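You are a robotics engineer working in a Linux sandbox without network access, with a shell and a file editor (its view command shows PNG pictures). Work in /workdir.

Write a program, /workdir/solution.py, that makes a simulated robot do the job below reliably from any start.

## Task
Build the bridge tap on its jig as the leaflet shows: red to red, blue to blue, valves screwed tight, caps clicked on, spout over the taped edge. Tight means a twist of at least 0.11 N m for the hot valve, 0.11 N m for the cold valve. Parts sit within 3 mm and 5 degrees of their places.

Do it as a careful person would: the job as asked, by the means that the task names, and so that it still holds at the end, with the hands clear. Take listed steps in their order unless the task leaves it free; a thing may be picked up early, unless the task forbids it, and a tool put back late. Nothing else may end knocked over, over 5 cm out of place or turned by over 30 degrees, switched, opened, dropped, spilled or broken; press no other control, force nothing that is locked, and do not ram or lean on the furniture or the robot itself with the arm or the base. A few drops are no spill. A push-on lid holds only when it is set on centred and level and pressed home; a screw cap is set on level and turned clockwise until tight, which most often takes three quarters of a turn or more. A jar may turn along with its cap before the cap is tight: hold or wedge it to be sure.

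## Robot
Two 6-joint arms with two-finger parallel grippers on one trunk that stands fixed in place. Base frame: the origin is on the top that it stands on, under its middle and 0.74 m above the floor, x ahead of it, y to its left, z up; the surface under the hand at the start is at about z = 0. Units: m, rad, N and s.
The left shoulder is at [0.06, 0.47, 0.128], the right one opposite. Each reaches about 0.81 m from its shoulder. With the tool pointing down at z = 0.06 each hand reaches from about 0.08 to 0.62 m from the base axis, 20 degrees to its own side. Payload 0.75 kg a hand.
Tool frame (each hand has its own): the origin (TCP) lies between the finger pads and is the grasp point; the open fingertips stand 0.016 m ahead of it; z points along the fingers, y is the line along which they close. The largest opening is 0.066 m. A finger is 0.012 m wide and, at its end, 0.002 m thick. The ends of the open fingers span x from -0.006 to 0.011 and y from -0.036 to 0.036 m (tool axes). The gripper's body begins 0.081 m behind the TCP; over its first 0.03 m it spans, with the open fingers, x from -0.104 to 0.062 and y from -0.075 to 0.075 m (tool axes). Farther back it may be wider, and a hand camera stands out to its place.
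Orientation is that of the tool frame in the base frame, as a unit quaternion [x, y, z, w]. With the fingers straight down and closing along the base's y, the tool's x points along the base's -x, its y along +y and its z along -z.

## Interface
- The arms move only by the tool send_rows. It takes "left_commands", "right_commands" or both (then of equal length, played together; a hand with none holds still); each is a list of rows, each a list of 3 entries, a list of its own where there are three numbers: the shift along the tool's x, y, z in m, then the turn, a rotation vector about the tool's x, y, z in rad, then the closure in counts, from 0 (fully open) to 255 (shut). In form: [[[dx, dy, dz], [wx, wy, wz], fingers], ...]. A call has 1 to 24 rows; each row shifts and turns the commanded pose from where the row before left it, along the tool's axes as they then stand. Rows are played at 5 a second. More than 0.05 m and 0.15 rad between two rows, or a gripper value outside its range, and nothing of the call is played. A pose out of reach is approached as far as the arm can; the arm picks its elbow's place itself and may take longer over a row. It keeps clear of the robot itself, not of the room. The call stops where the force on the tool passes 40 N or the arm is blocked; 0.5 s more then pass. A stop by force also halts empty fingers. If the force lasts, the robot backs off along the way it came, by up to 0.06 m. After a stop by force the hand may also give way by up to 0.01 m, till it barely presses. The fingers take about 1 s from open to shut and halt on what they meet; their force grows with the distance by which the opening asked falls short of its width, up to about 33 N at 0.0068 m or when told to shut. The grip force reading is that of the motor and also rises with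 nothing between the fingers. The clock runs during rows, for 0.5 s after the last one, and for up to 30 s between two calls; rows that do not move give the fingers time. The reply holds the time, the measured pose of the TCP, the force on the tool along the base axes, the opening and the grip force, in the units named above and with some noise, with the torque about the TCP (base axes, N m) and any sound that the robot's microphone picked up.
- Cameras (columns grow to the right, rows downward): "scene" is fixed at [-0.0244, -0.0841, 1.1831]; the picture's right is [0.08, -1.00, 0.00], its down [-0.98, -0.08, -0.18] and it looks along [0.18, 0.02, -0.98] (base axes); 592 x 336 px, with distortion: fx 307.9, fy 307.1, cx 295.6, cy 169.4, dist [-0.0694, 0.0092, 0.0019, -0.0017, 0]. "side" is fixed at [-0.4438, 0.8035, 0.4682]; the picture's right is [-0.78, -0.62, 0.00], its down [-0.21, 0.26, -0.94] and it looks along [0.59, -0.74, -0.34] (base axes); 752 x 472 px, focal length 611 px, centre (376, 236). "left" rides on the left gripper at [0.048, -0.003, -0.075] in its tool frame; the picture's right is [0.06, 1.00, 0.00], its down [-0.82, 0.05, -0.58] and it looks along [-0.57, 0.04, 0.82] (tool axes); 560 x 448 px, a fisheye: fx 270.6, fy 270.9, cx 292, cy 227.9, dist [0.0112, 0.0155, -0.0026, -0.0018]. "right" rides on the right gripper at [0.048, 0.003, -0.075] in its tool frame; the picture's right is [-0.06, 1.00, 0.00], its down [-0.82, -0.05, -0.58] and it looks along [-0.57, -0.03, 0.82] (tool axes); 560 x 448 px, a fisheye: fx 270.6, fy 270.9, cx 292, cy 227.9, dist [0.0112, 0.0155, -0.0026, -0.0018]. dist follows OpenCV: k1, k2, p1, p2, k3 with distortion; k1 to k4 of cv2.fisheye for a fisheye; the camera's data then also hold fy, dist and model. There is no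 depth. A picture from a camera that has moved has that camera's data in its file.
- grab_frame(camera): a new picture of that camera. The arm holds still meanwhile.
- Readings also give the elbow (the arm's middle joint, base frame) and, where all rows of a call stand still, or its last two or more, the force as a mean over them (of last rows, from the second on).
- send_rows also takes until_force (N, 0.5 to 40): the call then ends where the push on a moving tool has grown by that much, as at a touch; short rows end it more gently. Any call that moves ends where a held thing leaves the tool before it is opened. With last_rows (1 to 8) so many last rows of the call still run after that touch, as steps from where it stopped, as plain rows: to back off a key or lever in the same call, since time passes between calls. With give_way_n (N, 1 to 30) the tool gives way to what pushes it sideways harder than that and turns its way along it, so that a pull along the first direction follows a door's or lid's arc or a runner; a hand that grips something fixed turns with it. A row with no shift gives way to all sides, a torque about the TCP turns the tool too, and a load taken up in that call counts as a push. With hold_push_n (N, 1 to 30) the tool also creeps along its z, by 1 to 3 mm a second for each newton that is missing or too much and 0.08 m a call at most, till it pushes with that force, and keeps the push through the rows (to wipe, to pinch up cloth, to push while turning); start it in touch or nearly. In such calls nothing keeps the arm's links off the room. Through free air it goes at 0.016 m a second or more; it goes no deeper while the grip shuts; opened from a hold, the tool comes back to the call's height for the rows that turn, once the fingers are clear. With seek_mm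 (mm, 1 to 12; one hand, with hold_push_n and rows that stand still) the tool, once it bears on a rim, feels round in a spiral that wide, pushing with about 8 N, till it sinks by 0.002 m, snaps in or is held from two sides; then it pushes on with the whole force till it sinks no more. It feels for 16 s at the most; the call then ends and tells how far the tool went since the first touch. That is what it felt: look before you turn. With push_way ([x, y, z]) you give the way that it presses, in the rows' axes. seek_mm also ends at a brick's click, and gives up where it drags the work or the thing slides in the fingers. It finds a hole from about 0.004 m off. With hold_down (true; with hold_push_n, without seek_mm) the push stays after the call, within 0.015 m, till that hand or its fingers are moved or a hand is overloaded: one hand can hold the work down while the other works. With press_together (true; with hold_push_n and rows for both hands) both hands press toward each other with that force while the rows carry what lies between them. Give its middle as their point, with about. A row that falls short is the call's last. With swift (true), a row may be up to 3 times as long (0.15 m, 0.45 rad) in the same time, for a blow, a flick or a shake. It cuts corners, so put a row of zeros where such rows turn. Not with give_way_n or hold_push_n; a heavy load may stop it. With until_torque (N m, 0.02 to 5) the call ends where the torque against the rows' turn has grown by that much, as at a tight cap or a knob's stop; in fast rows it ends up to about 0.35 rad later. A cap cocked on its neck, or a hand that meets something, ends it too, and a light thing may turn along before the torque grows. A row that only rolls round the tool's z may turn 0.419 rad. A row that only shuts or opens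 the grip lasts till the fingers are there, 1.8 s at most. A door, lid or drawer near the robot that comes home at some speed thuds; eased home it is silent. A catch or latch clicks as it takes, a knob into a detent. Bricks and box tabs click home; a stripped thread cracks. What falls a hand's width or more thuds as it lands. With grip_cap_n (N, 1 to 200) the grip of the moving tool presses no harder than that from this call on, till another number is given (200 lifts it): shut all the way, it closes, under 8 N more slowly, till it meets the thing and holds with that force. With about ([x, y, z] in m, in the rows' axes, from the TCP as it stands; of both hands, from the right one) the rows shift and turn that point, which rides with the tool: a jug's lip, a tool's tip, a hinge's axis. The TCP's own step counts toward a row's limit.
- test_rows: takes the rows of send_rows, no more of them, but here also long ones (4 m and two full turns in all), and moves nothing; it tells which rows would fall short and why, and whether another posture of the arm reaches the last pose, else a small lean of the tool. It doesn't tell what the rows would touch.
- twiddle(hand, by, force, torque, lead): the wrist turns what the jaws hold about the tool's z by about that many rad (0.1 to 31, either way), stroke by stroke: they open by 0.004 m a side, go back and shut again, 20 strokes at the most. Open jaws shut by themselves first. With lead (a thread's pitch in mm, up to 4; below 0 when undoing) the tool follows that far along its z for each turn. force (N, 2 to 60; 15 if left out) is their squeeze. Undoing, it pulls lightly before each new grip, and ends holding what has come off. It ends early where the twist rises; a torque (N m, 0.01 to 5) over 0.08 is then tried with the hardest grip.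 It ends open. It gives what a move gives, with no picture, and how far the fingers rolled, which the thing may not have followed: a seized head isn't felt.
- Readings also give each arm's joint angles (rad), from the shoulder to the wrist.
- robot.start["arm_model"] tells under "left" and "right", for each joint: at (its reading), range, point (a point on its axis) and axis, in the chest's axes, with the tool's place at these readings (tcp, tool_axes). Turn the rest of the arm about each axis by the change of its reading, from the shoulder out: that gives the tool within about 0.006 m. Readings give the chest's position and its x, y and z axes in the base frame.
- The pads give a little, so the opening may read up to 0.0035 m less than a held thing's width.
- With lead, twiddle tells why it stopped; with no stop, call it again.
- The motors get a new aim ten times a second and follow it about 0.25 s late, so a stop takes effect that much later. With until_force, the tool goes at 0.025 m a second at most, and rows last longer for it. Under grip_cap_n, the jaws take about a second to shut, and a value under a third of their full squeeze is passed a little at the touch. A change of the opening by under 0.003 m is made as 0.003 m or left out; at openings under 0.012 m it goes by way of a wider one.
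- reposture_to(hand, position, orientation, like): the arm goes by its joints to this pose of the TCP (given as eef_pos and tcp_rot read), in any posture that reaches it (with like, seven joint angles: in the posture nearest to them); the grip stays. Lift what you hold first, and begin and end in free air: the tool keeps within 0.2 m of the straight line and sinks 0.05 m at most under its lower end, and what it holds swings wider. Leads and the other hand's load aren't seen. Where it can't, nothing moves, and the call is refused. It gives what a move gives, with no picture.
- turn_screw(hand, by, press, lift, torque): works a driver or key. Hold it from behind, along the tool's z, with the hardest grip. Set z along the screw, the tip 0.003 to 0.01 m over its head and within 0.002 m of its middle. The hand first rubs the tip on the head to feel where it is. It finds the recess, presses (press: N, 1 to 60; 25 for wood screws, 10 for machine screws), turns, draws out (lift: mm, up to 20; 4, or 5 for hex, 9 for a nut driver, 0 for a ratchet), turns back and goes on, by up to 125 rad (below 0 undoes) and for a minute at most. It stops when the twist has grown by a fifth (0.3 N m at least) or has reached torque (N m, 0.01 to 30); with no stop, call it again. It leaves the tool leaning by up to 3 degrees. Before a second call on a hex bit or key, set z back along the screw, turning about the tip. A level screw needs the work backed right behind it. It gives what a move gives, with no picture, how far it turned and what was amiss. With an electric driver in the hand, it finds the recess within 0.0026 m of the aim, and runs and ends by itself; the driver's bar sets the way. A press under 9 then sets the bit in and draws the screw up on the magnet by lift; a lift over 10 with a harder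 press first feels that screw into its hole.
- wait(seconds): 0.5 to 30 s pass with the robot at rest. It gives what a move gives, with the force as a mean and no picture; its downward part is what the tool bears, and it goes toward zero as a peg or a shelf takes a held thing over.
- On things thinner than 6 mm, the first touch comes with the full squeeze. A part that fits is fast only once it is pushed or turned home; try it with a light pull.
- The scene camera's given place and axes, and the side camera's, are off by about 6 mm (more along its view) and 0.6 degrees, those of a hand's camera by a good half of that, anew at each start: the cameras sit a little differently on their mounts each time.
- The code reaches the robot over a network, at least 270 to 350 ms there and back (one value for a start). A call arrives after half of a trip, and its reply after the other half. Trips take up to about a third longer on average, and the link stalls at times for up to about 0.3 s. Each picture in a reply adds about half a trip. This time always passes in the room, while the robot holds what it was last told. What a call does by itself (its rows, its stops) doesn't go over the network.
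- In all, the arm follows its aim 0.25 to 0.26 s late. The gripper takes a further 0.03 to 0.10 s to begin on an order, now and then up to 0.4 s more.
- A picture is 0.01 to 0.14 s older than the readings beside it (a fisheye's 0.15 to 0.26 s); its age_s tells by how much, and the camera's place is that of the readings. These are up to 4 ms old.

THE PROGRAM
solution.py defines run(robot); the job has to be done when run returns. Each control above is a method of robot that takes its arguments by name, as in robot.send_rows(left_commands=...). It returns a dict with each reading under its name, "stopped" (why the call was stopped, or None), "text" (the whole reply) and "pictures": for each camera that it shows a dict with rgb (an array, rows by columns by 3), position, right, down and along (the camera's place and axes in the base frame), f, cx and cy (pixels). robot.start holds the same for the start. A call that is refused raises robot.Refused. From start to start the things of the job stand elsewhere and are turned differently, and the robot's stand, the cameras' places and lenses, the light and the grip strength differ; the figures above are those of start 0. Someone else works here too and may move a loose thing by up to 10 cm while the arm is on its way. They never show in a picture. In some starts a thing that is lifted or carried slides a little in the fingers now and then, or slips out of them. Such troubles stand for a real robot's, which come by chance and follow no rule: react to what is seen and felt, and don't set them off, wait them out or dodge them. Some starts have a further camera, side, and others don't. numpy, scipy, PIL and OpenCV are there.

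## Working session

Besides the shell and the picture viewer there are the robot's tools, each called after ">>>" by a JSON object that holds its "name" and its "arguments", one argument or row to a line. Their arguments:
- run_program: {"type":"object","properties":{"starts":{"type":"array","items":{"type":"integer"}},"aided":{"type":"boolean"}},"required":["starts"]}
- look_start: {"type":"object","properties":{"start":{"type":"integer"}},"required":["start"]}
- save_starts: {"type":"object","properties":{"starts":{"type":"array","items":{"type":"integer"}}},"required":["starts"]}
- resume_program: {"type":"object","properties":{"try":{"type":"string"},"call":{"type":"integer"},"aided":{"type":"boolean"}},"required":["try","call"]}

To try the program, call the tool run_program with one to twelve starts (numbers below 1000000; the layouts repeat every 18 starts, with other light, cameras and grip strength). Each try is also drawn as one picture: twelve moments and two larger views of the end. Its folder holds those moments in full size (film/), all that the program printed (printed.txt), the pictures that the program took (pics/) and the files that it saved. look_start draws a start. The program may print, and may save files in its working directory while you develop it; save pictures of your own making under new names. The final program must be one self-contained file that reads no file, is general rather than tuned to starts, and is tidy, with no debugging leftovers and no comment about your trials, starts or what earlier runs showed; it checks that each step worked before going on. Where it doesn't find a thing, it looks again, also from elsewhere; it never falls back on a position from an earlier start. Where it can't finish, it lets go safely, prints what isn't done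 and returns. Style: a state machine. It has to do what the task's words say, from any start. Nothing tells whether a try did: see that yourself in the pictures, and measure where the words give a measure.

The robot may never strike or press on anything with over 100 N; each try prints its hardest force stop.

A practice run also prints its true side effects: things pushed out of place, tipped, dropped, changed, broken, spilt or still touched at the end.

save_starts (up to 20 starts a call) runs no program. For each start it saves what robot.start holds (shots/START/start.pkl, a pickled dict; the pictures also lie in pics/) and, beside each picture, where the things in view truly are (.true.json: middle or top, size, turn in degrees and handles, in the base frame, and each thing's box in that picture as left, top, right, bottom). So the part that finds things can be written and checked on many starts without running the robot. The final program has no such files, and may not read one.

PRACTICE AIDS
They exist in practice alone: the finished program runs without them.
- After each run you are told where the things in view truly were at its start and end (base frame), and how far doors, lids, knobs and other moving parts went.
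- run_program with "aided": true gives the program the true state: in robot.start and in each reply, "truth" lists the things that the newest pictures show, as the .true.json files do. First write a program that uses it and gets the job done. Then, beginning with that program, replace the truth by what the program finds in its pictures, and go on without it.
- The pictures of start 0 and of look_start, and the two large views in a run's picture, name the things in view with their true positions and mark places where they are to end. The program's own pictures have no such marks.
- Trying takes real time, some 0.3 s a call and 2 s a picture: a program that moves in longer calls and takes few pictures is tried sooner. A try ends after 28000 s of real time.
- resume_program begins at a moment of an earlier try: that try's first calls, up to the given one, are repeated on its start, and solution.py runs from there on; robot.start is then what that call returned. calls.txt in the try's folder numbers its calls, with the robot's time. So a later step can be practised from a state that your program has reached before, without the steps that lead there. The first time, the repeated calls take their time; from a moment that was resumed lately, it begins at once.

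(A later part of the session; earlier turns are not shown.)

```bash
cd /workdir; cat src/e_arm.py src/f_hand.py
```

```text
# ---------------------------------------------------------------- the arm's geometry and the room

JOINT_LOW = np.array([-3.0, -1.75, 0.38, -2.3, 0.25, -2.97])
JOINT_HIGH = np.array([3.0, 1.17, 2.7, 2.3, 2.14, 2.97])
UPPER_ARM = np.array([0.0595, 0.0, 0.3])
FOREARM = 0.3
WRIST_TO_TOOL = 0.1998
FULL_OPENING = 0.066
FINGERS_DOWN = np.diag([-1.0, 1.0, -1.0, 1.0])


def spins(angles, axis):
    matrices = np.zeros((len(angles), 3, 3))
    a, b = (axis + 1) % 3, (axis + 2) % 3
    matrices[:, axis, axis] = 1
    matrices[:, a, a] = matrices[:, b, b] = np.cos(angles)
    matrices[:, b, a] = np.sin(angles)
    matrices[:, a, b] = -matrices[:, b, a]
    return matrices


class Linkage:
    """One six-joint arm, elbow up."""

    def __init__(self, model, chest):
        self.shoulder = np.array(model["point"][1]) + chest
        self.sense = np.sign(model["axis"][0][2])

    def links(self, joints):
        """Elbow, wrist, tool place and tool axes for rows of joint angles."""
        q = np.atleast_2d(joints).T
        axes = spins(self.sense * q[0], 2) @ spins(q[1], 1)
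        elbow = self.shoulder + axes @ UPPER_ARM
        axes = axes @ spins(q[2], 1)
        wrist = elbow + FOREARM * axes[:, :, 2]
        axes = axes @ spins(self.sense * q[3], 2) @ spins(q[4], 1) @ spins(self.sense * q[5], 2)
        return elbow, wrist, wrist + WRIST_TO_TOOL * axes[:, :, 2], axes

    def forward(self, joints):
        _, _, place, axes = self.links(joints)
        return frame(place[0], axes[0])

    def solve(self, pose):
        """Joint angles for a tool pose, or for an array of them; a pose out of reach gives a straight elbow."""
        poses = pose.reshape(-1, 4, 4)
        x, y, z = (poses[:, :3, 3] - WRIST_TO_TOOL * poses[:, :3, 2] - self.shoulder).T
        upper, crook = length(UPPER_ARM), np.arctan2(UPPER_ARM[0], UPPER_ARM[2])
        bend = np.arccos(np.clip((x * x + y * y + z * z - upper ** 2 - FOREARM ** 2) / (2 * upper * FOREARM), -1, 1))
        lean = np.arctan2(np.hypot(x, y), z) - np.arctan2(FOREARM * np.sin(bend), upper + FOREARM * np.cos(bend))
        swing = np.arctan2(y, x)
        rest = (spins(swing, 2) @ spins(lean + bend, 1)).transpose(0, 2, 1) @ poses[:, :3, :3]
        joints = [self.sense * swing, lean - crook, bend + crook, self.sense * np.arctan2(rest[:, 1, 2], rest[:, 0, 2]),
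                  np.arccos(np.clip(rest[:, 2, 2], -1, 1)), self.sense * np.arctan2(rest[:, 2, 1], -rest[:, 2, 0])]
        return np.stack(joints, 1).reshape(*pose.shape[:-2], 6)


def joint_margin(joints):
    return np.minimum(joints - JOINT_LOW, JOINT_HIGH - joints).min(-1)


def tool_pose(place, yaw, tilt=0.0, roll=0.0):
    """Fingers down, then tilted to point toward the yaw's way; with no roll the camera is on the side behind."""
    return frame(place) @ about_z(yaw) @ about_y(-tilt) @ FINGERS_DOWN @ about_z(roll)


def hand_balls(opening):
    """Balls (x, y, z, radius) that fill the hand, in the tool's frame."""
    half = opening / MM / 2
    balls = [(52, 0, -80, 15), (30, 0, -85, 16), (-78, 0, -120, 30), (-48, 0, -122, 20), (0, 0, -135, 42), (0, 0, -170, 36)]
    for sign in (1, -1):
        balls += [(x, sign * (half + y), z, r) for x, y, z, r in (
            (6, 1.5, 13.5, 2.5), (0, 1.5, 13.5, 2.5), (7, 4, 6, 3.5), (-1.5, 4, 6, 3.5), (7, 6.5, -3, 5), (-3, 6.5, -3, 5),
            (8, 10, -16, 7), (-6, 10, -16, 7), (9, 14, -32, 10), (-8, 14, -32, 10), (14, 17, -52, 13), (-10, 17, -52, 14),
            (0, 18, -70, 18))]
        balls += [(x, sign * y, -98, 19) for x in (-14, 14) for y in (25, 57)]
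    balls = np.array(balls)
    balls[:, 3] += 0.04 * (13.5 - balls[:, 2]).clip(0, 110)
    return balls * MM


class Room:
    """Obstacles by their owners: boxes and cylinders, each as a pose, half sizes and whether it is round."""

    def __init__(self):
        self.things = {}

    def put(self, owner, pieces, pose=np.eye(4)):
        self.things[owner] = [(inverse(pose @ place), half, is_round) for place, half, is_round in pieces]

    def drop(self, owner):
        self.things.pop(owner, None)

    def gaps(self, balls, without=(), horizon=0.05):
        """The least distance to any obstacle, up to the horizon, for each row of balls."""
        least = np.full(len(balls), horizon)
        if not len(balls):
            return least
        middles = balls[:, :, :3].mean(1)
        spans = (np.linalg.norm(balls[:, :, :3] - middles[:, None], axis=2) + balls[:, :, 3]).max(1)
        for piece in (piece for owner, pieces in self.things.items() if owner not in without for piece in pieces):
            near = distance_to(piece, middles) - spans < least
            least[near] = np.minimum(least[near], (distance_to(piece, balls[near, :, :3]) - balls[near, :, 3]).min(1))
        return least


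def distance_to(piece, points):
    back, half, is_round = piece
    local = np.abs(apply(back, points))
    if is_round:
        local[..., 0], local[..., 1] = np.hypot(local[..., 0], local[..., 1]), 0
    out = local - half
    return np.sqrt(np.square(np.maximum(out, 0)).sum(-1)) + np.minimum(out.max(-1), 0)


# ---------------------------------------------------------------- one hand: calibration, moving, looking

JOINT_PLAY = np.array([2.0, 21.0, 6.5, 1.8, 3.3, 1.3]) * 1e-3
JOINT_JERK = np.array([2.0, 3.5, 3.5, 2.0, 2.2, 2.5]) * 1e-3
JOINT_SETS = [[j for j in range(6) if bits >> j & 1] for bits in range(64)]
EASE = 0.6
ERROR_SPREAD = np.array([8, 8, 8, 60, 35, 40, 3, 3, 5, 5, 5, 5, 1.5, 1.5, 2, 4, 4, 1]) * 1e-3
JOINT_SWEEP = np.array([0.5, 0.5, 0.4, 0.2, 0.22, 0.15])
RAISE = np.array([0, 1.0, 0, 0, 0, 0])
TRAVEL_GAP = 0.022
STILL = [[0.0, 0.0, 0.0], [0.0, 0.0, 0.0]]


class Trouble(Exception):
    """A step did not go as planned."""


class Hand:
    """An arm with its gripper and camera. Poses given to it and taken from it are true ones, in the base frame.

    The errors are six joint offsets, a twist of the camera on its mount and a twist of the arm's foot.
    The lead is how far each motor's aim lies ahead of its joint, within the play that friction leaves."""

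    def __init__(self, robot, side, room):
        self.robot, self.side, self.room = robot, side, room
        self.reply = {name: value for name, value in robot.start.items() if name != "pictures"}
        self.linkage = Linkage(robot.start["arm_model"][side], np.array(robot.start["chest position"]))
        self.joints = self.read_joints()
        self.given_mount = inverse(self.linkage.forward(self.joints)) @ View(robot.start["pictures"][side]).told
        self.errors = np.zeros(18)
        self.lead = np.zeros(6)
        self.closure = 0
        self.load = []
        self.sounds = []

    def read(self, name):
        return np.array(self.reply[f"{self.side}_{name}"], float)

    def read_joints(self):
        """The joint angles as read, refined by the finer reading of the tool's place."""
        joints = np.delete(self.read("joint angles"), 2)
        places = self.linkage.links(joints + np.vstack([np.zeros(6), 1e-6 * np.eye(6)]))[2]
        return joints + np.linalg.pinv((places[1:] - places[0]).T / 1e-6, rcond=0.1) @ (self.read("eef_pos") - places[0])

    def foot(self, errors):
        return frame(self.linkage.shoulder) @ nudge(errors[12:]) @ frame(-self.linkage.shoulder)

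    def pose_at(self, joints, errors=None):
        errors = self.errors if errors is None else errors
        return self.foot(errors) @ self.linkage.forward(joints + errors[:6])

    def camera_at(self, joints, errors):
        return self.pose_at(joints, errors) @ self.given_mount @ nudge(errors[6:12])

    def joints_for(self, pose):
        return self.linkage.solve(inverse(self.foot(self.errors)) @ pose) - self.errors[:6]

    @property
    def pose(self):
        return self.pose_at(self.joints)

    @property
    def mount(self):
        return self.given_mount @ nudge(self.errors[6:12])

    @property
    def opening(self):
        return float(self.read("grip_width"))

    def gaps(self, joints, opening, load=(), without=(), room=None):
        """How far the arm, the hand and its load stay from the room and from the upper arm, for rows of joint angles."""
        elbow, wrist, place, axes = self.linkage.links(joints + self.errors[:6])
        local = np.vstack([hand_balls(opening), *load])
        hand = local[:, :3] @ axes.transpose(0, 2, 1) + place[:, None]
        forearm = np.stack([elbow + share * (wrist - elbow) for share in np.linspace(0, 1, 7)], 1)
        upper = np.stack([elbow + share * (self.linkage.shoulder - elbow) for share in (0.2, 0.4, 0.6, 0.8)], 1)
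        own = np.linalg.norm(hand[:, :, None] - upper[:, None], axis=3).min(2) - local[:, 3] - 0.055
        centres = apply(self.foot(self.errors), np.concatenate([hand, forearm, upper[:, :2]], 1))
        radii = np.broadcast_to(np.r_[local[:, 3], np.full(9, 0.036)], centres.shape[:2])
        return np.minimum((room or self.room).gaps(np.dstack([centres, radii]), without), own.min(1))

    @property
    def play(self):
        reach = length((self.linkage.links(self.joints)[1][0] - self.linkage.shoulder)[:2])
        return JOINT_PLAY * [1, min(0.1 + 2.4 * reach, 1), 1, 1, 1, 1]

    def call(self, control, aim=None, **arguments):
        """Uses one of the robot's controls and takes in the readings; gives the reason of a stop, or None."""
        aim = self.joints + self.lead if aim is None else aim
        try:
            self.reply = getattr(self.robot, control)(**arguments)
        except self.robot.Refused as refusal:
            raise Trouble(f"the robot refused a call: {refusal}") from refusal
        self.sounds.append(str(self.reply.get("heard", "")))
        self.joints = self.read_joints()
        aim = self.joints if self.reply["stopped"] or "hold_push_n" in arguments else aim
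        self.lead = np.clip(aim - self.joints, -self.play, self.play)
        return self.reply["stopped"]

    def send(self, rows, aim=None, **options):
        return self.call("send_rows", aim, **{f"{self.side}_commands": [[*row, self.closure] for row in rows]}, **options)

    def follow(self, path, rest=1, **options):
        """Plays joint angles, one set a row, each motor aiming ahead by its play; then eases the aim off."""
        play, first = self.play, self.joints
        aims, lead, last = [self.joints + self.lead], self.lead, self.joints
        for joints in path:
            share = np.minimum(np.abs(joints - last) / (0.05 * play + 3e-4), 1) ** 2
            lead, last = lead + share * (np.sign(joints - last) * play - lead), joints
            aims.append(joints + lead)
        if rest:
            lead = np.clip(lead, -EASE * play, EASE * play)
            aims += [aims[-1]] * rest + [last + lead]
        steps = [aims[0]]
        for aim in aims[1:]:
            step = twist_of(inverse(self.linkage.forward(steps[-1])) @ self.linkage.forward(aim))
            count = int(max(length(step[:3]) / 0.044, length(step[3:]) / 0.14)) + 1
            steps += list(np.linspace(steps[-1], aim, count + 1)[1:])
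        poses = [self.linkage.forward(aim) for aim in steps]
        rows = [twist_of(inverse(a) @ b).reshape(2, 3).tolist() for a, b in zip(poses, poses[1:])]
        for chunk in np.array_split(np.arange(len(rows)), (len(rows) + 23) // 24):
            stop = self.send([rows[i] for i in chunk], steps[chunk[-1] + 1], **options)
            if stop:
                return stop
        self.lead = np.where((self.joints - first) * np.sign(last - first) > 2.5e-3, lead, self.lead)
        return None

    def line(self, start, goal, step):
        """Joint angles along a straight line of the tool."""
        way = twist_of(inverse(start) @ goal)
        count = int(max(length(way[:3]) / step, length(way[3:]) / min(5 * step, 0.12))) + 1
        return np.array([self.joints_for(start @ nudge(way * (i + 1) / count)) for i in range(count)])

    def glide(self, goal, step=0.02, **options):
        path = self.line(self.pose, goal, step)
        if joint_margin(path[-1]) < -0.06 or np.abs(np.diff(np.vstack([self.joints, path]), axis=0)).max() > 0.8:
            raise Trouble(f"the {self.side} arm cannot go straight to its goal")
        return self.follow(path, **options)

    def back_off(self, distance, way=None):
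        """Draws back along the fingers, or another way, as far as the joints allow."""
        start = self.pose
        path = self.line(start, frame(distance * (-start[:3, 2] if way is None else way)) @ start, 0.012)
        jumps = np.abs(np.diff(np.vstack([self.joints, path]), axis=0)).max(1)
        path = path[np.cumsum((joint_margin(path) < -0.06) | (jumps > 0.8)) == 0]
        if len(path):
            self.follow(path)

    def leg(self, start, end, step):
        """Joint angles from start to end, so many that no part of the hand moves much more than the step."""
        travel = length((end - start) * JOINT_SWEEP)
        return np.linspace(start, end, int(travel / step) + 2)

    def route(self, goal, care):
        """Corners of a way to these joint angles that keeps clear of the room, the farther the more care, or None."""
        ends = np.array([self.joints, goal])
        end_gaps = self.gaps(ends, self.opening, self.load)

        def free(a, b):
            joints = self.leg(a, b, 0.012)
            away = np.linalg.norm((joints[:, None] - ends) * JOINT_SWEEP, axis=2)
            needed = np.minimum((np.minimum(end_gaps * care, end_gaps) - 1.5 * MM + 0.08 * care * away).min(1), TRAVEL_GAP * care)
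            return joint_margin(joints[1:-1]).min(initial=0) >= min(joint_margin(ends).min(), 0) and bool(
                (self.gaps(joints, self.opening, self.load) >= needed).all())

        def ways_out(end):
            pose = self.pose_at(end)
            lifted = [self.joints_for(shift(z=rise) @ pose) for rise in (0.04, 0.09)]
            lifted += [self.joints_for(pose @ shift(z=-back)) for back in (0.04, 0.09)]
            firsts = [[]] + [[joints] for joints in lifted if joint_margin(joints) > 0 and free(end, joints)]
            raised = [first + [(first or [end])[0] - angle * RAISE] for first in firsts for angle in (0.15, 0.35, 0.6)]
            return firsts + [way for way in raised if joint_margin(way[-1]) > 0 and free(([end] + way)[-2], way[-1])]

        if free(*ends):
            return list(ends)
        outs, ins = ways_out(ends[0]), ways_out(ends[1])
        ways = [([ends[0], *out], [*into[::-1], ends[1]]) for out in outs for into in ins]
        ways.sort(key=lambda way: np.linalg.norm(np.diff(way[0] + way[1], axis=0) * JOINT_SWEEP, axis=1).sum())
        for out, into in ways:
            if free(out[-1], into[0]):
                return out + into
        chance = np.random.default_rng(len(ways))
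        for _ in range(120):
            out, into = ways[chance.integers(len(ways))]
            via = (out[-1] + into[0]) / 2 - 0.3 * RAISE + chance.normal(size=6) * [0.4, 0.4, 0.4, 0.5, 0.4, 1.0]
            if joint_margin(via) > 0 and free(out[-1], via) and free(via, into[0]):
                return out + [via] + into
        return None

    def way_to(self, goal):
        joints = self.joints_for(goal)
        cares = (1.0, 0.6, 0.35) if joint_margin(joints) > -0.03 else ()
        return next(filter(None, (self.route(joints, care) for care in cares)), None)

    def travel(self, goal, rest=1):
        """Goes to a pose on a free way, starting and ending gently."""
        corners = self.way_to(goal)
        if corners is None:
            raise Trouble(f"the {self.side} arm finds no free way")
        path = []
        for start, end in zip(corners, corners[1:]):
            shares = np.linspace(0, 1, len(self.leg(start, end, 0.036)) + 1)[1:]
            path += list(start + (shares - 0.09 * np.sin(2 * np.pi * shares))[:, None] * (end - start))
        stop = self.follow(path, rest)
        if stop or length(self.pose[:3, 3] - goal[:3, 3]) > 0.03:
            raise Trouble(f"the {self.side} arm did not arrive ({stop or 'it fell short'})")

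    def correction(self, goal, point, tolerance):
        """The joint changes that bring a point of the tool nearest to where the goal has it. A joint jerks as it
        breaks free, so only those move that do more good than harm. The tolerance is in mm and degrees."""
        weights = 1 / (np.array(tolerance)[[0, 0, 1, 2, 2, 3]] * ([MM] * 3 + [DEG] * 3))

        def miss(joints):
            pose = self.pose_at(joints)
            return weights * np.r_[apply(goal, point) - apply(pose, point), turn_vector(goal[:3, :3] @ pose[:3, :3].T)]

        error = miss(self.joints)
        slopes = np.stack([(error - miss(self.joints + 1e-6 * way)) / 1e-6 for way in np.eye(6)], 1)
        best, least = np.zeros(6), error @ error - 0.5
        for moved in JOINT_SETS[1:]:
            change = np.zeros(6)
            change[moved] = np.linalg.lstsq(slopes[:, moved], error, rcond=None)[0]
            cost = np.square(error - slopes @ change).sum() + np.square(slopes * JOINT_JERK)[:, moved].sum()
            if cost < least:
                best, least = change, cost
        return best

    def settle(self, goal, point, tolerance, tries=4):
        """Corrects what friction has left; gives what is still missing at that point of the tool."""
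        for _ in range(tries):
            change = self.correction(goal, point, tolerance)
            count = int(length(change * JOINT_SWEEP) / 0.005) + 1
            if not change.any() or self.follow(np.linspace(self.joints, self.joints + change, count + 1)[1:]):
                break
        return apply(goal, point) - apply(self.pose, point)

    def roll(self, angle, step, **options):
        """Turns the tool about its own axis, by a step a row."""
        count = int(np.ceil(abs(angle) / step - 1e-6))
        for chunk in np.array_split(np.arange(count), (count + 23) // 24) if count > 0 else ():
            stop = self.send([[[0.0, 0.0, 0.0], [0.0, 0.0, angle / count]]] * len(chunk), **options)
            if stop:
                return stop
        return None

    def press(self, force, **options):
        """Pushes straight down with a force."""
        return self.send([STILL] * 7, hold_push_n=force, push_way=(-self.pose[2, :3]).tolist(), **options)

    def set_opening(self, width, **options):
        self.closure = int(np.clip(round(255 * (1 - width / FULL_OPENING)), 0, 255))
        return self.send([STILL], **options)

    def look(self):
        """A new picture of the hand's camera, with the fingers' roots blanked out."""
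        view = View(self.robot.grab_frame(camera=self.side)["pictures"][self.side])
        view.joints, view.opening, view.pose = self.joints, self.opening, self.pose @ self.mount
        view.screens = [(finger_shape(self.opening + FINGER_SHADE), inverse(self.mount))]
        blank = np.zeros(view.usable.shape, np.uint8)
        for sign in (1, -1):
            corners = np.array([(x, sign * (y + self.opening / MM / 2), z) for x, z in FINGER_ROOT for y in (2, 17, 32, 50)])
            pixels = view.project(apply(inverse(self.mount), corners * MM))
            cv2.fillConvexPoly(blank, cv2.convexHull(np.rint(pixels).astype(np.int32)), 1)
        view.usable &= blank == 0
        return view


FINGER_SHADE = -0.4 * MM
FINGER_ROOT = [(21, -37), (28, -42), (31, -52), (25, -70), (-25, -48), (-25, -70)]
```

```bash
cd /workdir; cat src/g_calibration.py src/h_sight.py src/i_grasp.py
```

```text
# ---------------------------------------------------------------- calibration on the jig

def root_of(information):
    values, vectors = np.linalg.eigh(information)
    return (vectors * np.sqrt(np.maximum(values, 0))).T


def loosened(information, slack):
    """An information matrix with some covariance added."""
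    return np.linalg.inv(np.linalg.inv(information + np.linalg.inv(spread(100, 30))) + slack)


class Calibration:
    """Finds the jig's place and each arm's errors from the pictures in which the jig and the fingers were fitted."""

    def __init__(self, hands, jig):
        self.hands, self.first_guess, self.jig = hands, jig, jig
        self.sightings = {hand: [] for hand in hands}
        self.mounts = {hand: [] for hand in hands}
        self.values = np.zeros(3 + 18 * len(hands))
        self.spreads = np.concatenate([[0.015, 0.015, 0.05]] + [ERROR_SPREAD] * len(hands))

    def add_fingers(self, hand, view):
        shape, guess = finger_shape(view.opening), inverse(hand.mount)
        moves = [shift(x * MM, y * MM, z * MM) for x in (-4, 0, 4) for y in (-4, 0, 4) for z in range(-12, 13, 4)]
        start = max((hit for move in moves for hit in slide_shape(view, shape, move @ guess, 6)), key=lambda hit: hit[0])[1]
        doubt = carry(hand.mount) @ spread(5, 0.3) @ carry(hand.mount).T
        fit = fit_shape(view, shape, guess, doubt, start, (6, 4, 3, 2, 1.5))
        if fit.score > 0.7:
            self.mounts[hand].append((inverse(fit.pose), root_of(loosened(fit.information, spread(0.5, 0.3)))))

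    def add_jig(self, hand, view, shape):
        guess = inverse(view.pose) @ self.jig
        rolls, depths, radius = ((-9, -6, -3, 0, 3, 6, 9), (-24, -12, 0, 12, 24), 60) if len(self.sightings[hand]) < 2 \
            else ((-2, 0, 2), (-10, 0, 10), 30)
        hits = [hit for roll in rolls for depth in depths
                for hit in slide_shape(view, shape, about_z(roll * DEG) @ shift(z=depth * MM) @ guess, radius, 1, view.screens)]
        fits = [fit_shape(view, shape, start, spread(30, 5), None, (9, 7, 5, 4, 3, 2, 1.5), view.screens)
                for _, start in sorted(hits, key=lambda hit: -hit[0])[:3]]
        fit = max(fits, key=lambda fit: fit.score, default=Fit(guess))
        if fit.score > 0.68 and fit.count > 90:
            self.sightings[hand].append((view.joints, fit.pose, root_of(loosened(fit.information, spread(0.3, 0.08)))))
            self.solve()
        return fit

    def residuals(self, hand, place, errors):
        jig = shift(place[0], place[1]) @ self.first_guess @ about_z(place[2])
        rows = [root @ twist_of(inverse(hand.camera_at(joints, errors) @ seen) @ jig)
                for joints, seen, root in self.sightings[hand]]
        rows += [root @ twist_of(mount @ inverse(hand.given_mount @ nudge(errors[6:12]))) for mount, root in self.mounts[hand]]
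        return np.array(rows).reshape(-1, 6)

    def solve(self):
        for _ in range(3):
            matrix, vector = np.diag(self.spreads ** -2), -self.values / self.spreads ** 2
            for k, hand in enumerate(self.hands):
                index = np.r_[0:3, 3 + 18 * k:21 + 18 * k]
                values = self.values[index]
                rows = self.residuals(hand, values[:3], values[3:])
                slopes = np.stack([(self.residuals(hand, v[:3], v[3:]) - rows).ravel() / 1e-6
                                   for v in values + 1e-6 * np.eye(21)], 1)
                misfit = np.square(rows).sum(1)
                weights = np.repeat(1 / (1 + misfit / (20 + 3 * np.median(misfit))), 6) if len(rows) else np.zeros(0)
                matrix[np.ix_(index, index)] += (slopes.T * weights) @ slopes
                vector[index] -= (slopes.T * weights) @ rows.ravel()
            self.values = self.values + np.linalg.solve(matrix, vector)
        self.jig = shift(*self.values[:2]) @ self.first_guess @ about_z(self.values[2])
        for k, hand in enumerate(self.hands):
            hand.errors = self.values[3 + 18 * k:21 + 18 * k].copy()


# ---------------------------------------------------------------- measuring a part whose place is roughly known

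def doubt_about(pivot, pose, shifts, turns):
    """A covariance in a shape's own frame, from standard deviations along and about the axes of a pivot."""
    matrix = carry(inverse(pose) @ pivot)
    return matrix @ spread(np.array(shifts), np.array(turns)) @ matrix.T


def search_shape(view, shape, guess, doubt, radius, starts=None, screens=()):
    """The best fit of a shape near a guess in the camera's frame, sliding it up to so many pixels first."""
    screens = [*view.screens, *screens]
    hits = [hit for start in starts or [guess] for hit in slide_shape(view, shape, start, radius, 2, screens)]
    fits = [fit_shape(view, shape, guess, doubt, start, (5, 3.5, 2.5, 1.5, 1.2), screens)
            for _, start in sorted(hits, key=lambda hit: -hit[0])[:3]]
    return max(fits, key=lambda fit: fit.score - 0.004 * fit.surprise ** 2, default=Fit(guess))


def sight_resting(view, part, stray=8):
    """Fits a part that rests on the table or on its board; gives its pose in the base frame and the fit."""
    kind, back = part.kind, inverse(view.pose)
    pivot = frame(apply(part.pose, kind.middle))
    lean, rise = (4, 2) if kind.toppled(part.pose) or kind in (VALVE, SPOUT) else (0.3, 0.7)
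    doubt = doubt_about(pivot, part.pose, (stray, stray, rise), (lean, lean, 8))
    yaws = np.array([-2, -1, 0, 1, 2] if kind.symmetry or lean > 1 else [0]) * 0.004 / kind.span
    starts = [back @ pivot @ about_z(yaw) @ inverse(pivot) @ part.pose for yaw in yaws]
    fit = search_shape(view, kind.shape, back @ part.pose, doubt, 2.5 * stray * MM / view.pixel_size(part.middle), starts)
    return view.pose @ fit.pose, fit


def sight_held(view, hand, kind, held, screens):
    """Fits the part between the fingers, where it may have slid or swung; gives its pose in the tool's frame and the fit."""
    back, down, fits = inverse(hand.mount), -hand.pose[2, :3] * [1, 0, 1], []
    for slid in (0, 0.006, 0.012):
        guess = frame(slid * down) @ held
        doubt = doubt_about(frame(PINCH), guess, (2.5, 0.6, 2.5), (1.5, 5, 3))
        starts = [back @ frame(PINCH) @ about_y(angle * DEG) @ frame(-PINCH) @ guess for angle in (-10, -5, 0, 5, 10)]
        fits.append(search_shape(view, kind.shape, back @ guess, doubt, 18, starts, screens))
    fit = max(fits, key=lambda fit: fit.score - 0.004 * fit.surprise ** 2 + 0.04 * (fit is fits[0]))
    return hand.mount @ fit.pose, fit


def sight_assembly(view, shape, pose, site, screens=()):
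    """Fits the jig with what is on it; gives its pose in the base frame as seen from here, and the fit."""
    doubt = doubt_about(site, pose, (1.2, 1.2, 0.8), (0.15, 0.15, 0.15))
    fit = search_shape(view, shape, inverse(view.pose) @ pose, doubt, 6, screens=screens)
    return view.pose @ fit.pose, fit


def sight_seated(view, kind, seat, rises, screens):
    """Fits a part that is on its seat, or stuck above it by one of the rises; gives its pose in the base frame and the fit."""
    back = inverse(view.pose)
    yaws = {VALVE: (-20, 0, 20), HANDLE: range(-40, 45, 10), SPOUT: range(-12, 13, 4)}.get(kind, (0,))
    doubt = doubt_about(seat, seat, (0.7, 0.7, 4), (2, 2, 0.5 if kind is BODY else 10))
    fits = [search_shape(view, kind.shape, back @ shift(z=rise) @ seat, doubt, 4,
                         [back @ shift(z=rise) @ seat @ about_z(yaw * DEG) for yaw in yaws], screens) for rise in rises]
    fit = max(fits, key=lambda fit: fit.score - 0.004 * fit.surprise ** 2 + 0.08 * (fit is fits[0]))
    return view.pose @ fit.pose, fit


# ---------------------------------------------------------------- choosing a hand, a grasp and a way

PINCH = np.array([0.0032, 0.0, 0.012])
PLAY_ROOMS = {0.015: 0.0, 0.008: 1.0, 0.004: 3.0}
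STAND_OFF = 0.045
RELAY_PRICE = 3.0


class Pinch:
    """A way to hold a part: across its axis, at a height where it is that wide (mm).

    The fingers come from one of the azimuths, tilted off the axis by one of the tilts, each of which has a price.
    The grips are the tool's poses in the part's frame, by tilt, by the side that the camera is on, and by azimuth."""

    def __init__(self, height, width, tilts, azimuths=range(0, 360, 15)):
        self.height, self.width = height * MM, width * MM
        self.prices = np.array(list(tilts.values()))[:, None] + [0, 0.3]
        self.grips = np.array([[[tool_pose(UP * MM * (height + 4 * (height < 12) * np.sin(tilt * DEG)), azimuth * DEG, tilt * DEG, roll)
                                 @ frame(-PINCH) for azimuth in azimuths] for roll in (0, np.pi)] for tilt in tilts])


FLAT_TILTS = {0: 0.0, 10: 0.1, 20: 0.5, 30: 1.5, 40: 4.0}
PINCHES = {
    FLANGE: [Pinch(6, 50, FLAT_TILTS)],
    BODY: [Pinch(75, 31, {0: 0.0, 10: 0.1, 20: 0.3, 30: 0.7, 40: 2.0, 50: 3.5})],
    VALVE: [Pinch(23, 21, {45: 0.0, 55: 0.3, 65: 1.0, 90: 0.0, 105: 0.3, 120: 0.6, 135: 1.0}),
            Pinch(46, 7.8, {60: 4.0, 75: 3.5, 90: 3.0, 105: 3.5, 120: 4.0}, range(0, 360, 8))],
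    SHROUD: [Pinch(9, 32, FLAT_TILTS)],
    HANDLE: [Pinch(8.5, 21, {0: 0.0, 10: 0.1, 20: 1.5}, range(45, 360, 90))],
    CAP: [Pinch(7, 19, FLAT_TILTS)],
    RING: [Pinch(6, 31, FLAT_TILTS)],
    SPOUT: [Pinch(52, 21, {45: 1.0, 55: 0.3, 65: 0.0, 75: 0.0}, range(0, 360, 10))]}


def grasp_prices(hand, part, pinch, pose, rise=0.04, hosts=()):
    """Prices by play room and grip for a part at a pose, from which it is lifted by the rise; infinite where it won't do."""
    room = hand.room
    tools = pose @ pinch.grips.reshape(-1, 4, 4)
    joints = hand.joints_for(np.array([tools, shift(z=rise) @ tools, tools @ shift(z=-STAND_OFF)]))
    margin = joint_margin(joints).min(0)
    good = np.nonzero((margin > 0.01) & (tools[:, 2, 2] < -0.2) & (np.ptp(joints, axis=0).max(1) < 0.8))[0]
    alone = Room()
    alone.put(part, part.kind.pieces, pose)
    good = good[hand.gaps(joints[0, good], pinch.width + max(PLAY_ROOMS), room=alone) > 0]
    prices = np.full((len(PLAY_ROOMS), len(tools)), np.inf)
    for k, (play_room, extra) in enumerate(PLAY_ROOMS.items()):
        opening, clear = pinch.width + play_room, good
        for i in (0, 2):
            clear = clear[hand.gaps(joints[i, clear], opening, without=[part]) > 0]
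        gaps = np.min([hand.gaps(joints[i, clear], opening, without=(part, "table", *hosts)) for i in (0, 1)], axis=0)
        prices[k, clear] = (2.5 * np.exp(-margin[clear] / 0.12) + 3 * np.exp(-gaps / 0.006) + np.where(gaps > 0, extra, np.inf)
                            + np.abs(joints[0, clear]) @ [0, 0, 0, 0.2, 0, 0.1] + 12 * np.square(tools[clear, 2, 1]))
        if prices.min() < 2:
            break
    return prices.reshape(-1, *pinch.grips.shape[:3])


class Move:
    """One hand takes a part with one grip and sets it at a goal; the part's symmetry makes that the other grip there."""

    def __init__(self, hand, kind, pinch, taking, setting, goal, final=True):
        start, end = taking.min(0), setting.min(0)
        if kind.symmetry == 2 * np.pi:
            start = end = np.maximum(start, end)
        totals = start.min(2) + end.min(2) + pinch.prices
        index = np.unravel_index(totals.argmin(), totals.shape)
        first, last = (*index, start[index].argmin()), (*index, end[index].argmin())
        self.hand, self.pinch, self.goal, self.price, self.final = hand, pinch, goal, totals[index], final
        self.grip, self.goal_grip = pinch.grips[first], pinch.grips[last]
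        self.opening, self.goal_opening = (pinch.width + list(PLAY_ROOMS)[prices[(slice(None), *at)].argmin()]
                                           for prices, at in ((taking, first), (setting, last)))


def cheapest(moves):
    return min(moves, key=lambda move: move.price)


def resting_poses(kind):
    """Ways to set a part down on the table."""
    if kind is VALVE:
        return [about_z(yaw * DEG) @ shift(-0.03, 0, 0.0095) @ about_y(90 * DEG) for yaw in range(0, 360, 45)]
    return [about_z(yaw * DEG) for yaw in {BODY: range(0, 360, 45), HANDLE: (0, 45), SPOUT: ()}.get(kind, (0,))]


def free_spots(room, part):
    """Poses on the table with room all round, those between the arms first."""
    grid = [(x, y) for x in np.arange(0.1, 0.52, 0.035) for y in np.arange(-0.35, 0.36, 0.035)]
    poses = np.array([shift(x, y) @ rest for x, y in grid for rest in resting_poses(part.kind)]).reshape(-1, 4, 4)
    balls = part.kind.balls
    points = balls[:, :3] @ poses[:, :3, :3].transpose(0, 2, 1) + poses[:, None, :3, 3]
    gaps = room.gaps(np.dstack([points, np.zeros(points.shape[:2])]), (part, "table"))
    far = np.hypot(poses[:, 0, 3] - 0.06, np.abs(poses[:, 1, 3]) + 0.47)
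    return [poses[i] for i in np.argsort(far - 2 * gaps) if gaps[i] > 0.022]


def over(pose, seat, reach=0.012):
    return length(pose[:2, 3] - seat[:2, 3]) < reach


def plan_move(hands, part, seat, entry, hosts):
    """The next move for a part: onto its seat, or else to a spot from which a hand can bring it there."""
    kind, pinches = part.kind, PINCHES[part.kind]
    main = pinches[0]
    near = hosts if over(part.pose, seat) else ()
    taking = {(hand, pinch): grasp_prices(hand, part, pinch, part.pose, hosts=near) for hand in hands for pinch in pinches}
    seating = {hand: grasp_prices(hand, part, main, seat, entry + 0.03, hosts) for hand in hands}
    best = cheapest(Move(hand, kind, main, taking[hand, main], seating[hand], seat) for hand in hands)
    least = RELAY_PRICE + min((prices.min((0, 3)) + pinch.prices).min() for (_, pinch), prices in taking.items()) \
        + min((prices.min((0, 3)) + main.prices).min() for prices in seating.values())
    ways = [way for way, prices in taking.items() if np.isfinite(prices).any()]
    for count, spot in enumerate(free_spots(hands[0].room, part)[:400] if best.price > least + 1 else ()):
        there = {(hand, pinch): grasp_prices(hand, part, pinch, spot) for hand, pinch in taking if pinch is main or (hand, pinch) in ways}
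        first = cheapest(Move(hand, kind, pinch, taking[hand, pinch], there[hand, pinch], spot, False) for hand, pinch in ways)
        first.price += RELAY_PRICE + cheapest(Move(hand, kind, main, there[hand, main], seating[hand], seat) for hand in hands).price
        best = cheapest([best, first])
        if best.price < least + 1.5 + 0.03 * count:
            break
    if not np.isfinite(best.price):
        raise Trouble(f"no hand can bring the {kind.name} to its place")
    return best


def plan_descent(hands, place, opening):
    """A hand that reaches a place with its fingers straight down, its pose there, and a shift that takes it clear."""
    plans = []
    for hand in hands:
        outward = np.arctan2(*(place - hand.linkage.shoulder)[1::-1])
        for swing in (0, -25 * DEG, 25 * DEG):
            goal = tool_pose(place, outward + swing)
            for back, up in ((0, 0.055), (0.02, 0.05), (0.04, 0.04), (0.05, 0.025), (0.06, 0.012)):
                way_out = frame(turn(UP * (outward + swing)) @ [-back, 0, up])
                path = hand.line(shift(z=0.006) @ goal, way_out @ goal, 0.005)
                margin, gap = joint_margin(path).min(), hand.gaps(path, opening).min()
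                if margin > 0 and gap > 0:
                    plans.append((min(margin, 0.3) + 10 * min(gap, 0.005) - back - 0.1 * abs(swing), hand, goal, way_out))
    if not plans:
        raise Trouble("no hand reaches the part from above")
    return max(plans, key=lambda plan: plan[0])[1:]
```

```bash
cd /workdir; cat src/j_find.py
```

```text
# ---------------------------------------------------------------- finding things whose place is not known

DOUBTFUL, SURE = 0.5, 0.75


def grid(xs, ys, pitch):
    return np.array([(x, y, 0.0) for x in np.arange(xs[0], xs[1] + MM, pitch) for y in np.arange(ys[0], ys[1] + MM, pitch)])


def scan(view, shape, poses, middle, reach, screens=()):
    """Slides a shape over its level from each pose (base frame), by up to the reach; gives scores with poses, best first."""
    back, eye, hits = inverse(view.pose), view.pose[:3, 3], []
    for pose in poses:
        old = apply(pose, middle) - eye
        for score, swung in slide_shape(view, shape, back @ pose, reach * view.focal[0] / length(old), 1, screens):
            new = apply(view.pose @ swung, middle) - eye
            hits.append((score, frame(new * old[2] / new[2] - old) @ pose))
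    return sorted(hits, key=lambda hit: -hit[0])


def find_furniture(view, shape, middle, spots, yaws):
    """The pose of a large thing that stands on the table, and how well it fits."""
    poses = [frame(spot) @ about_z(yaw * DEG) for spot in spots for yaw in yaws]
    near = [pose @ about_z(yaw * DEG) for _, pose in scan(view, shape, poses, middle, 0.09)[:8] for yaw in (-4, -2, 0, 2, 4)]
    fits = [fit_shape(view, shape, inverse(view.pose) @ pose, spread([20, 20, 10], [0.7, 0.7, 4]))
            for _, pose in scan(view, shape, near, middle, 0.025)[:6]]
    fit = max(fits, key=lambda fit: fit.score * min(fit.count / 100, 1))
    pose = view.pose @ fit.pose
    return shift(*pose[:2, 3]) @ about_z(heading(pose)), fit.score


FURNITURE = {
    "jig": (JIG, 0.03 * UP, grid((0.15, 0.45), (-0.3, 0.3), 0.15), range(-16, 17, 8), JIG_PIECES),
    "parts board": (PARTS_BOARD.joined(SPOUT.shape, SPOUT_ON_BOARD), 0.03 * UP, grid((0.2, 0.5), (-0.45, 0.45), 0.15),
                    range(0, 360, 9), PARTS_BOARD_PIECES),
    "leaflet": (LEAFLET, apply(LEAFLET_LEAN, 0.15 * UP), grid((0.4, 0.55), (-0.3, 0.3), 0.15), range(-12, 13, 6), LEAFLET_PIECES)}
CLEAR_WAY = turn((0, -8 * DEG, 0)) @ UP
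VIEW_TURNS = np.array([tool_pose((0, 0, 0), yaw * DEG, tilt * DEG) for yaw in range(0, 360, 20) for tilt in range(-30, 51, 10)])


def in_the_open(room, points, eyes, without):
    """Whether nothing of the room stands between each point and the eye."""
    shares = np.linspace(0.15, 1, 26)[:, None] ** 2
    line = points[..., None, :] + shares * (eyes - points)[..., None, :]
    return room.gaps(np.dstack([line, np.zeros(line.shape[:2])]), without, 0.01) > 0


def viewpoints(hand, point, distance, slant, without):
    """Tool poses from which the camera sees a point past the fingers, at about that slant from above, with their prices."""
    poses = np.vstack([VIEW_TURNS] * 3)
    ways = poses[:, :3, :3] @ CLEAR_WAY
    scales = np.repeat([1.0, 0.82, 1.2], len(VIEW_TURNS))
    eyes = point - distance * scales[:, None] * ways
    poses[:, :3, 3] = eyes - poses[:, :3, :3] @ hand.mount[:3, 3]
    joints = hand.joints_for(poses)
    good = np.nonzero(joint_margin(joints) > 0.06)[0]
    gaps = hand.gaps(joints[good], FULL_OPENING)
    prices = (4 * np.square(np.arccos(-ways[good, 2]) - slant) + 0.5 * (scales[good] != 1) + 3 * np.exp(-gaps / 0.012)
              + 0.8 * np.linalg.norm((joints[good] - hand.joints) * JOINT_SWEEP, axis=1)
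              + 3 * ~in_the_open(hand.room, point, eyes[good], without))
    return [(price, hand, poses[i]) for price, i, gap in zip(prices, good, gaps) if gap > 0.012]


def shown(view, room, spots, without):
    """Which spots a picture shows well enough to find a part there."""
    eye = view.pose[:3, 3]
    ways = spots - eye
    clear = (np.linalg.norm(ways, axis=1) < 0.46) & (unit(ways)[:, 2] < -0.6)
    for offset in grid((-0.02, 0.02), (-0.02, 0.02), 0.04):
        clear &= view.shows(spots + offset)
    clear[clear] = in_the_open(room, spots[clear] + 0.01 * UP, eye, without)
    return clear


def busy_spots(view, spots, height):
    """Those spots over which the picture has the most edges at that height, no two of them close together."""
    pixels = view.pixels_of(spots + height * UP)
    levels = view.sample(cv2.blur(view.sharp, (21, 21)), pixels[None])[0] * view.sees(pixels)
    chosen = []
    for i in np.argsort(-levels)[:np.count_nonzero(levels > 0.15)]:
        if all(length(pixels[i] - pixels[k]) > 26 for k in chosen):
            chosen.append(i)
    return spots[chosen]


def clutter_round(view, shape, pose):
    """The share of sharp pixels in a band round a shape's outline: a part that was taken for a smaller one has many."""
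    outside = np.ones(view.sharp.shape, np.uint8)
    cv2.fillConvexPoly(outside, cv2.convexHull(np.rint(Contour(view, shape, pose).pixels).astype(np.int32)), 0)
    distance = cv2.distanceTransform(outside, cv2.DIST_L2, 3)
    return float(view.sharp[(distance > 3) & (distance < 8)].mean())


def red_end_first(view, pose):
    """The body's pose, turned round if the picture has its blue end where the red one should be."""
    turned = pose @ about_z(np.pi)
    return turned if view.tint(apply(turned, BODY.mark)) > view.tint(apply(pose, BODY.mark)) + 0.04 else pose


def appraise(view, part, stray):
    """A part fitted anew, with its colour, and with a merit of about 1 where it is plain to see."""
    kind = part.kind
    pose, fit = sight_resting(view, part, stray)
    if fit.count < 20:
        return Part(kind, pose, None, 0.0)
    merit, colour = fit.score / kind.clarity - 0.7 * clutter_round(view, kind.shape, fit.pose) - 0.1 * kind.toppled(pose), None
    if kind is BODY:
        pose = red_end_first(view, pose)
    elif kind.mark is not None:
        tint = view.tint(apply(pose, kind.mark))
        merit, colour = merit * min(abs(tint) / 0.12, 1), "red" if tint > 0 else "blue"
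    return Part(kind, pose, colour, merit)


def find_parts(view, spots, kinds, toppled):
    """The parts that a picture seems to show on these spots, the surest first; toppled ones too, if asked for."""
    found = []
    for kind, stance in ((kind, stance) for kind in kinds for stance in kind.stances if toppled or not kind.toppled(stance)):
        hits = []
        for spot in busy_spots(view, spots, apply(stance, kind.middle)[2]) if len(spots) else ():
            size = view.pixel_size(spot)
            poses = [frame(spot) @ about_z(yaw) @ stance for yaw in kind.headings(stance, max(3 * size, 0.003))]
            hits += scan(view, kind.shape, poses, kind.middle, 24 * size, view.screens)[:2]
        for score, pose in sorted(hits, key=lambda hit: -hit[0])[:10]:
            part = Part(kind, pose)
            if score > 0.6 * kind.clarity and np.linalg.norm((spots - part.middle)[:, :2], axis=1).min() < 0.02:
                found.append(appraise(view, part, 2 * view.pixel_size(part.middle) / MM))
    best = []
    for part in sorted(found, key=lambda part: -part.merit):
        if part.merit > DOUBTFUL and not any(map(part.clashes, best)):
            best.append(part)
    return best


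def table_spots(hands):
    """Spots of the bare table that a hand can reach."""
    spots = grid((-0.06, 0.66), (-0.56, 0.56), 0.02)
    reach = np.min([np.linalg.norm((spots - hand.linkage.shoulder)[:, :2], axis=1) for hand in hands], axis=0)
    furniture = Room()
    furniture.things = {owner: pieces for owner, pieces in hands[0].room.things.items() if not isinstance(owner, Part)}
    balls = np.stack([np.column_stack([spots + height * UP, np.zeros(len(spots))]) for height in (0.01, 0.05)], 1)
    return spots[(reach < 0.68) & (furniture.gaps(balls, ["table"]) > 0.004)]
```

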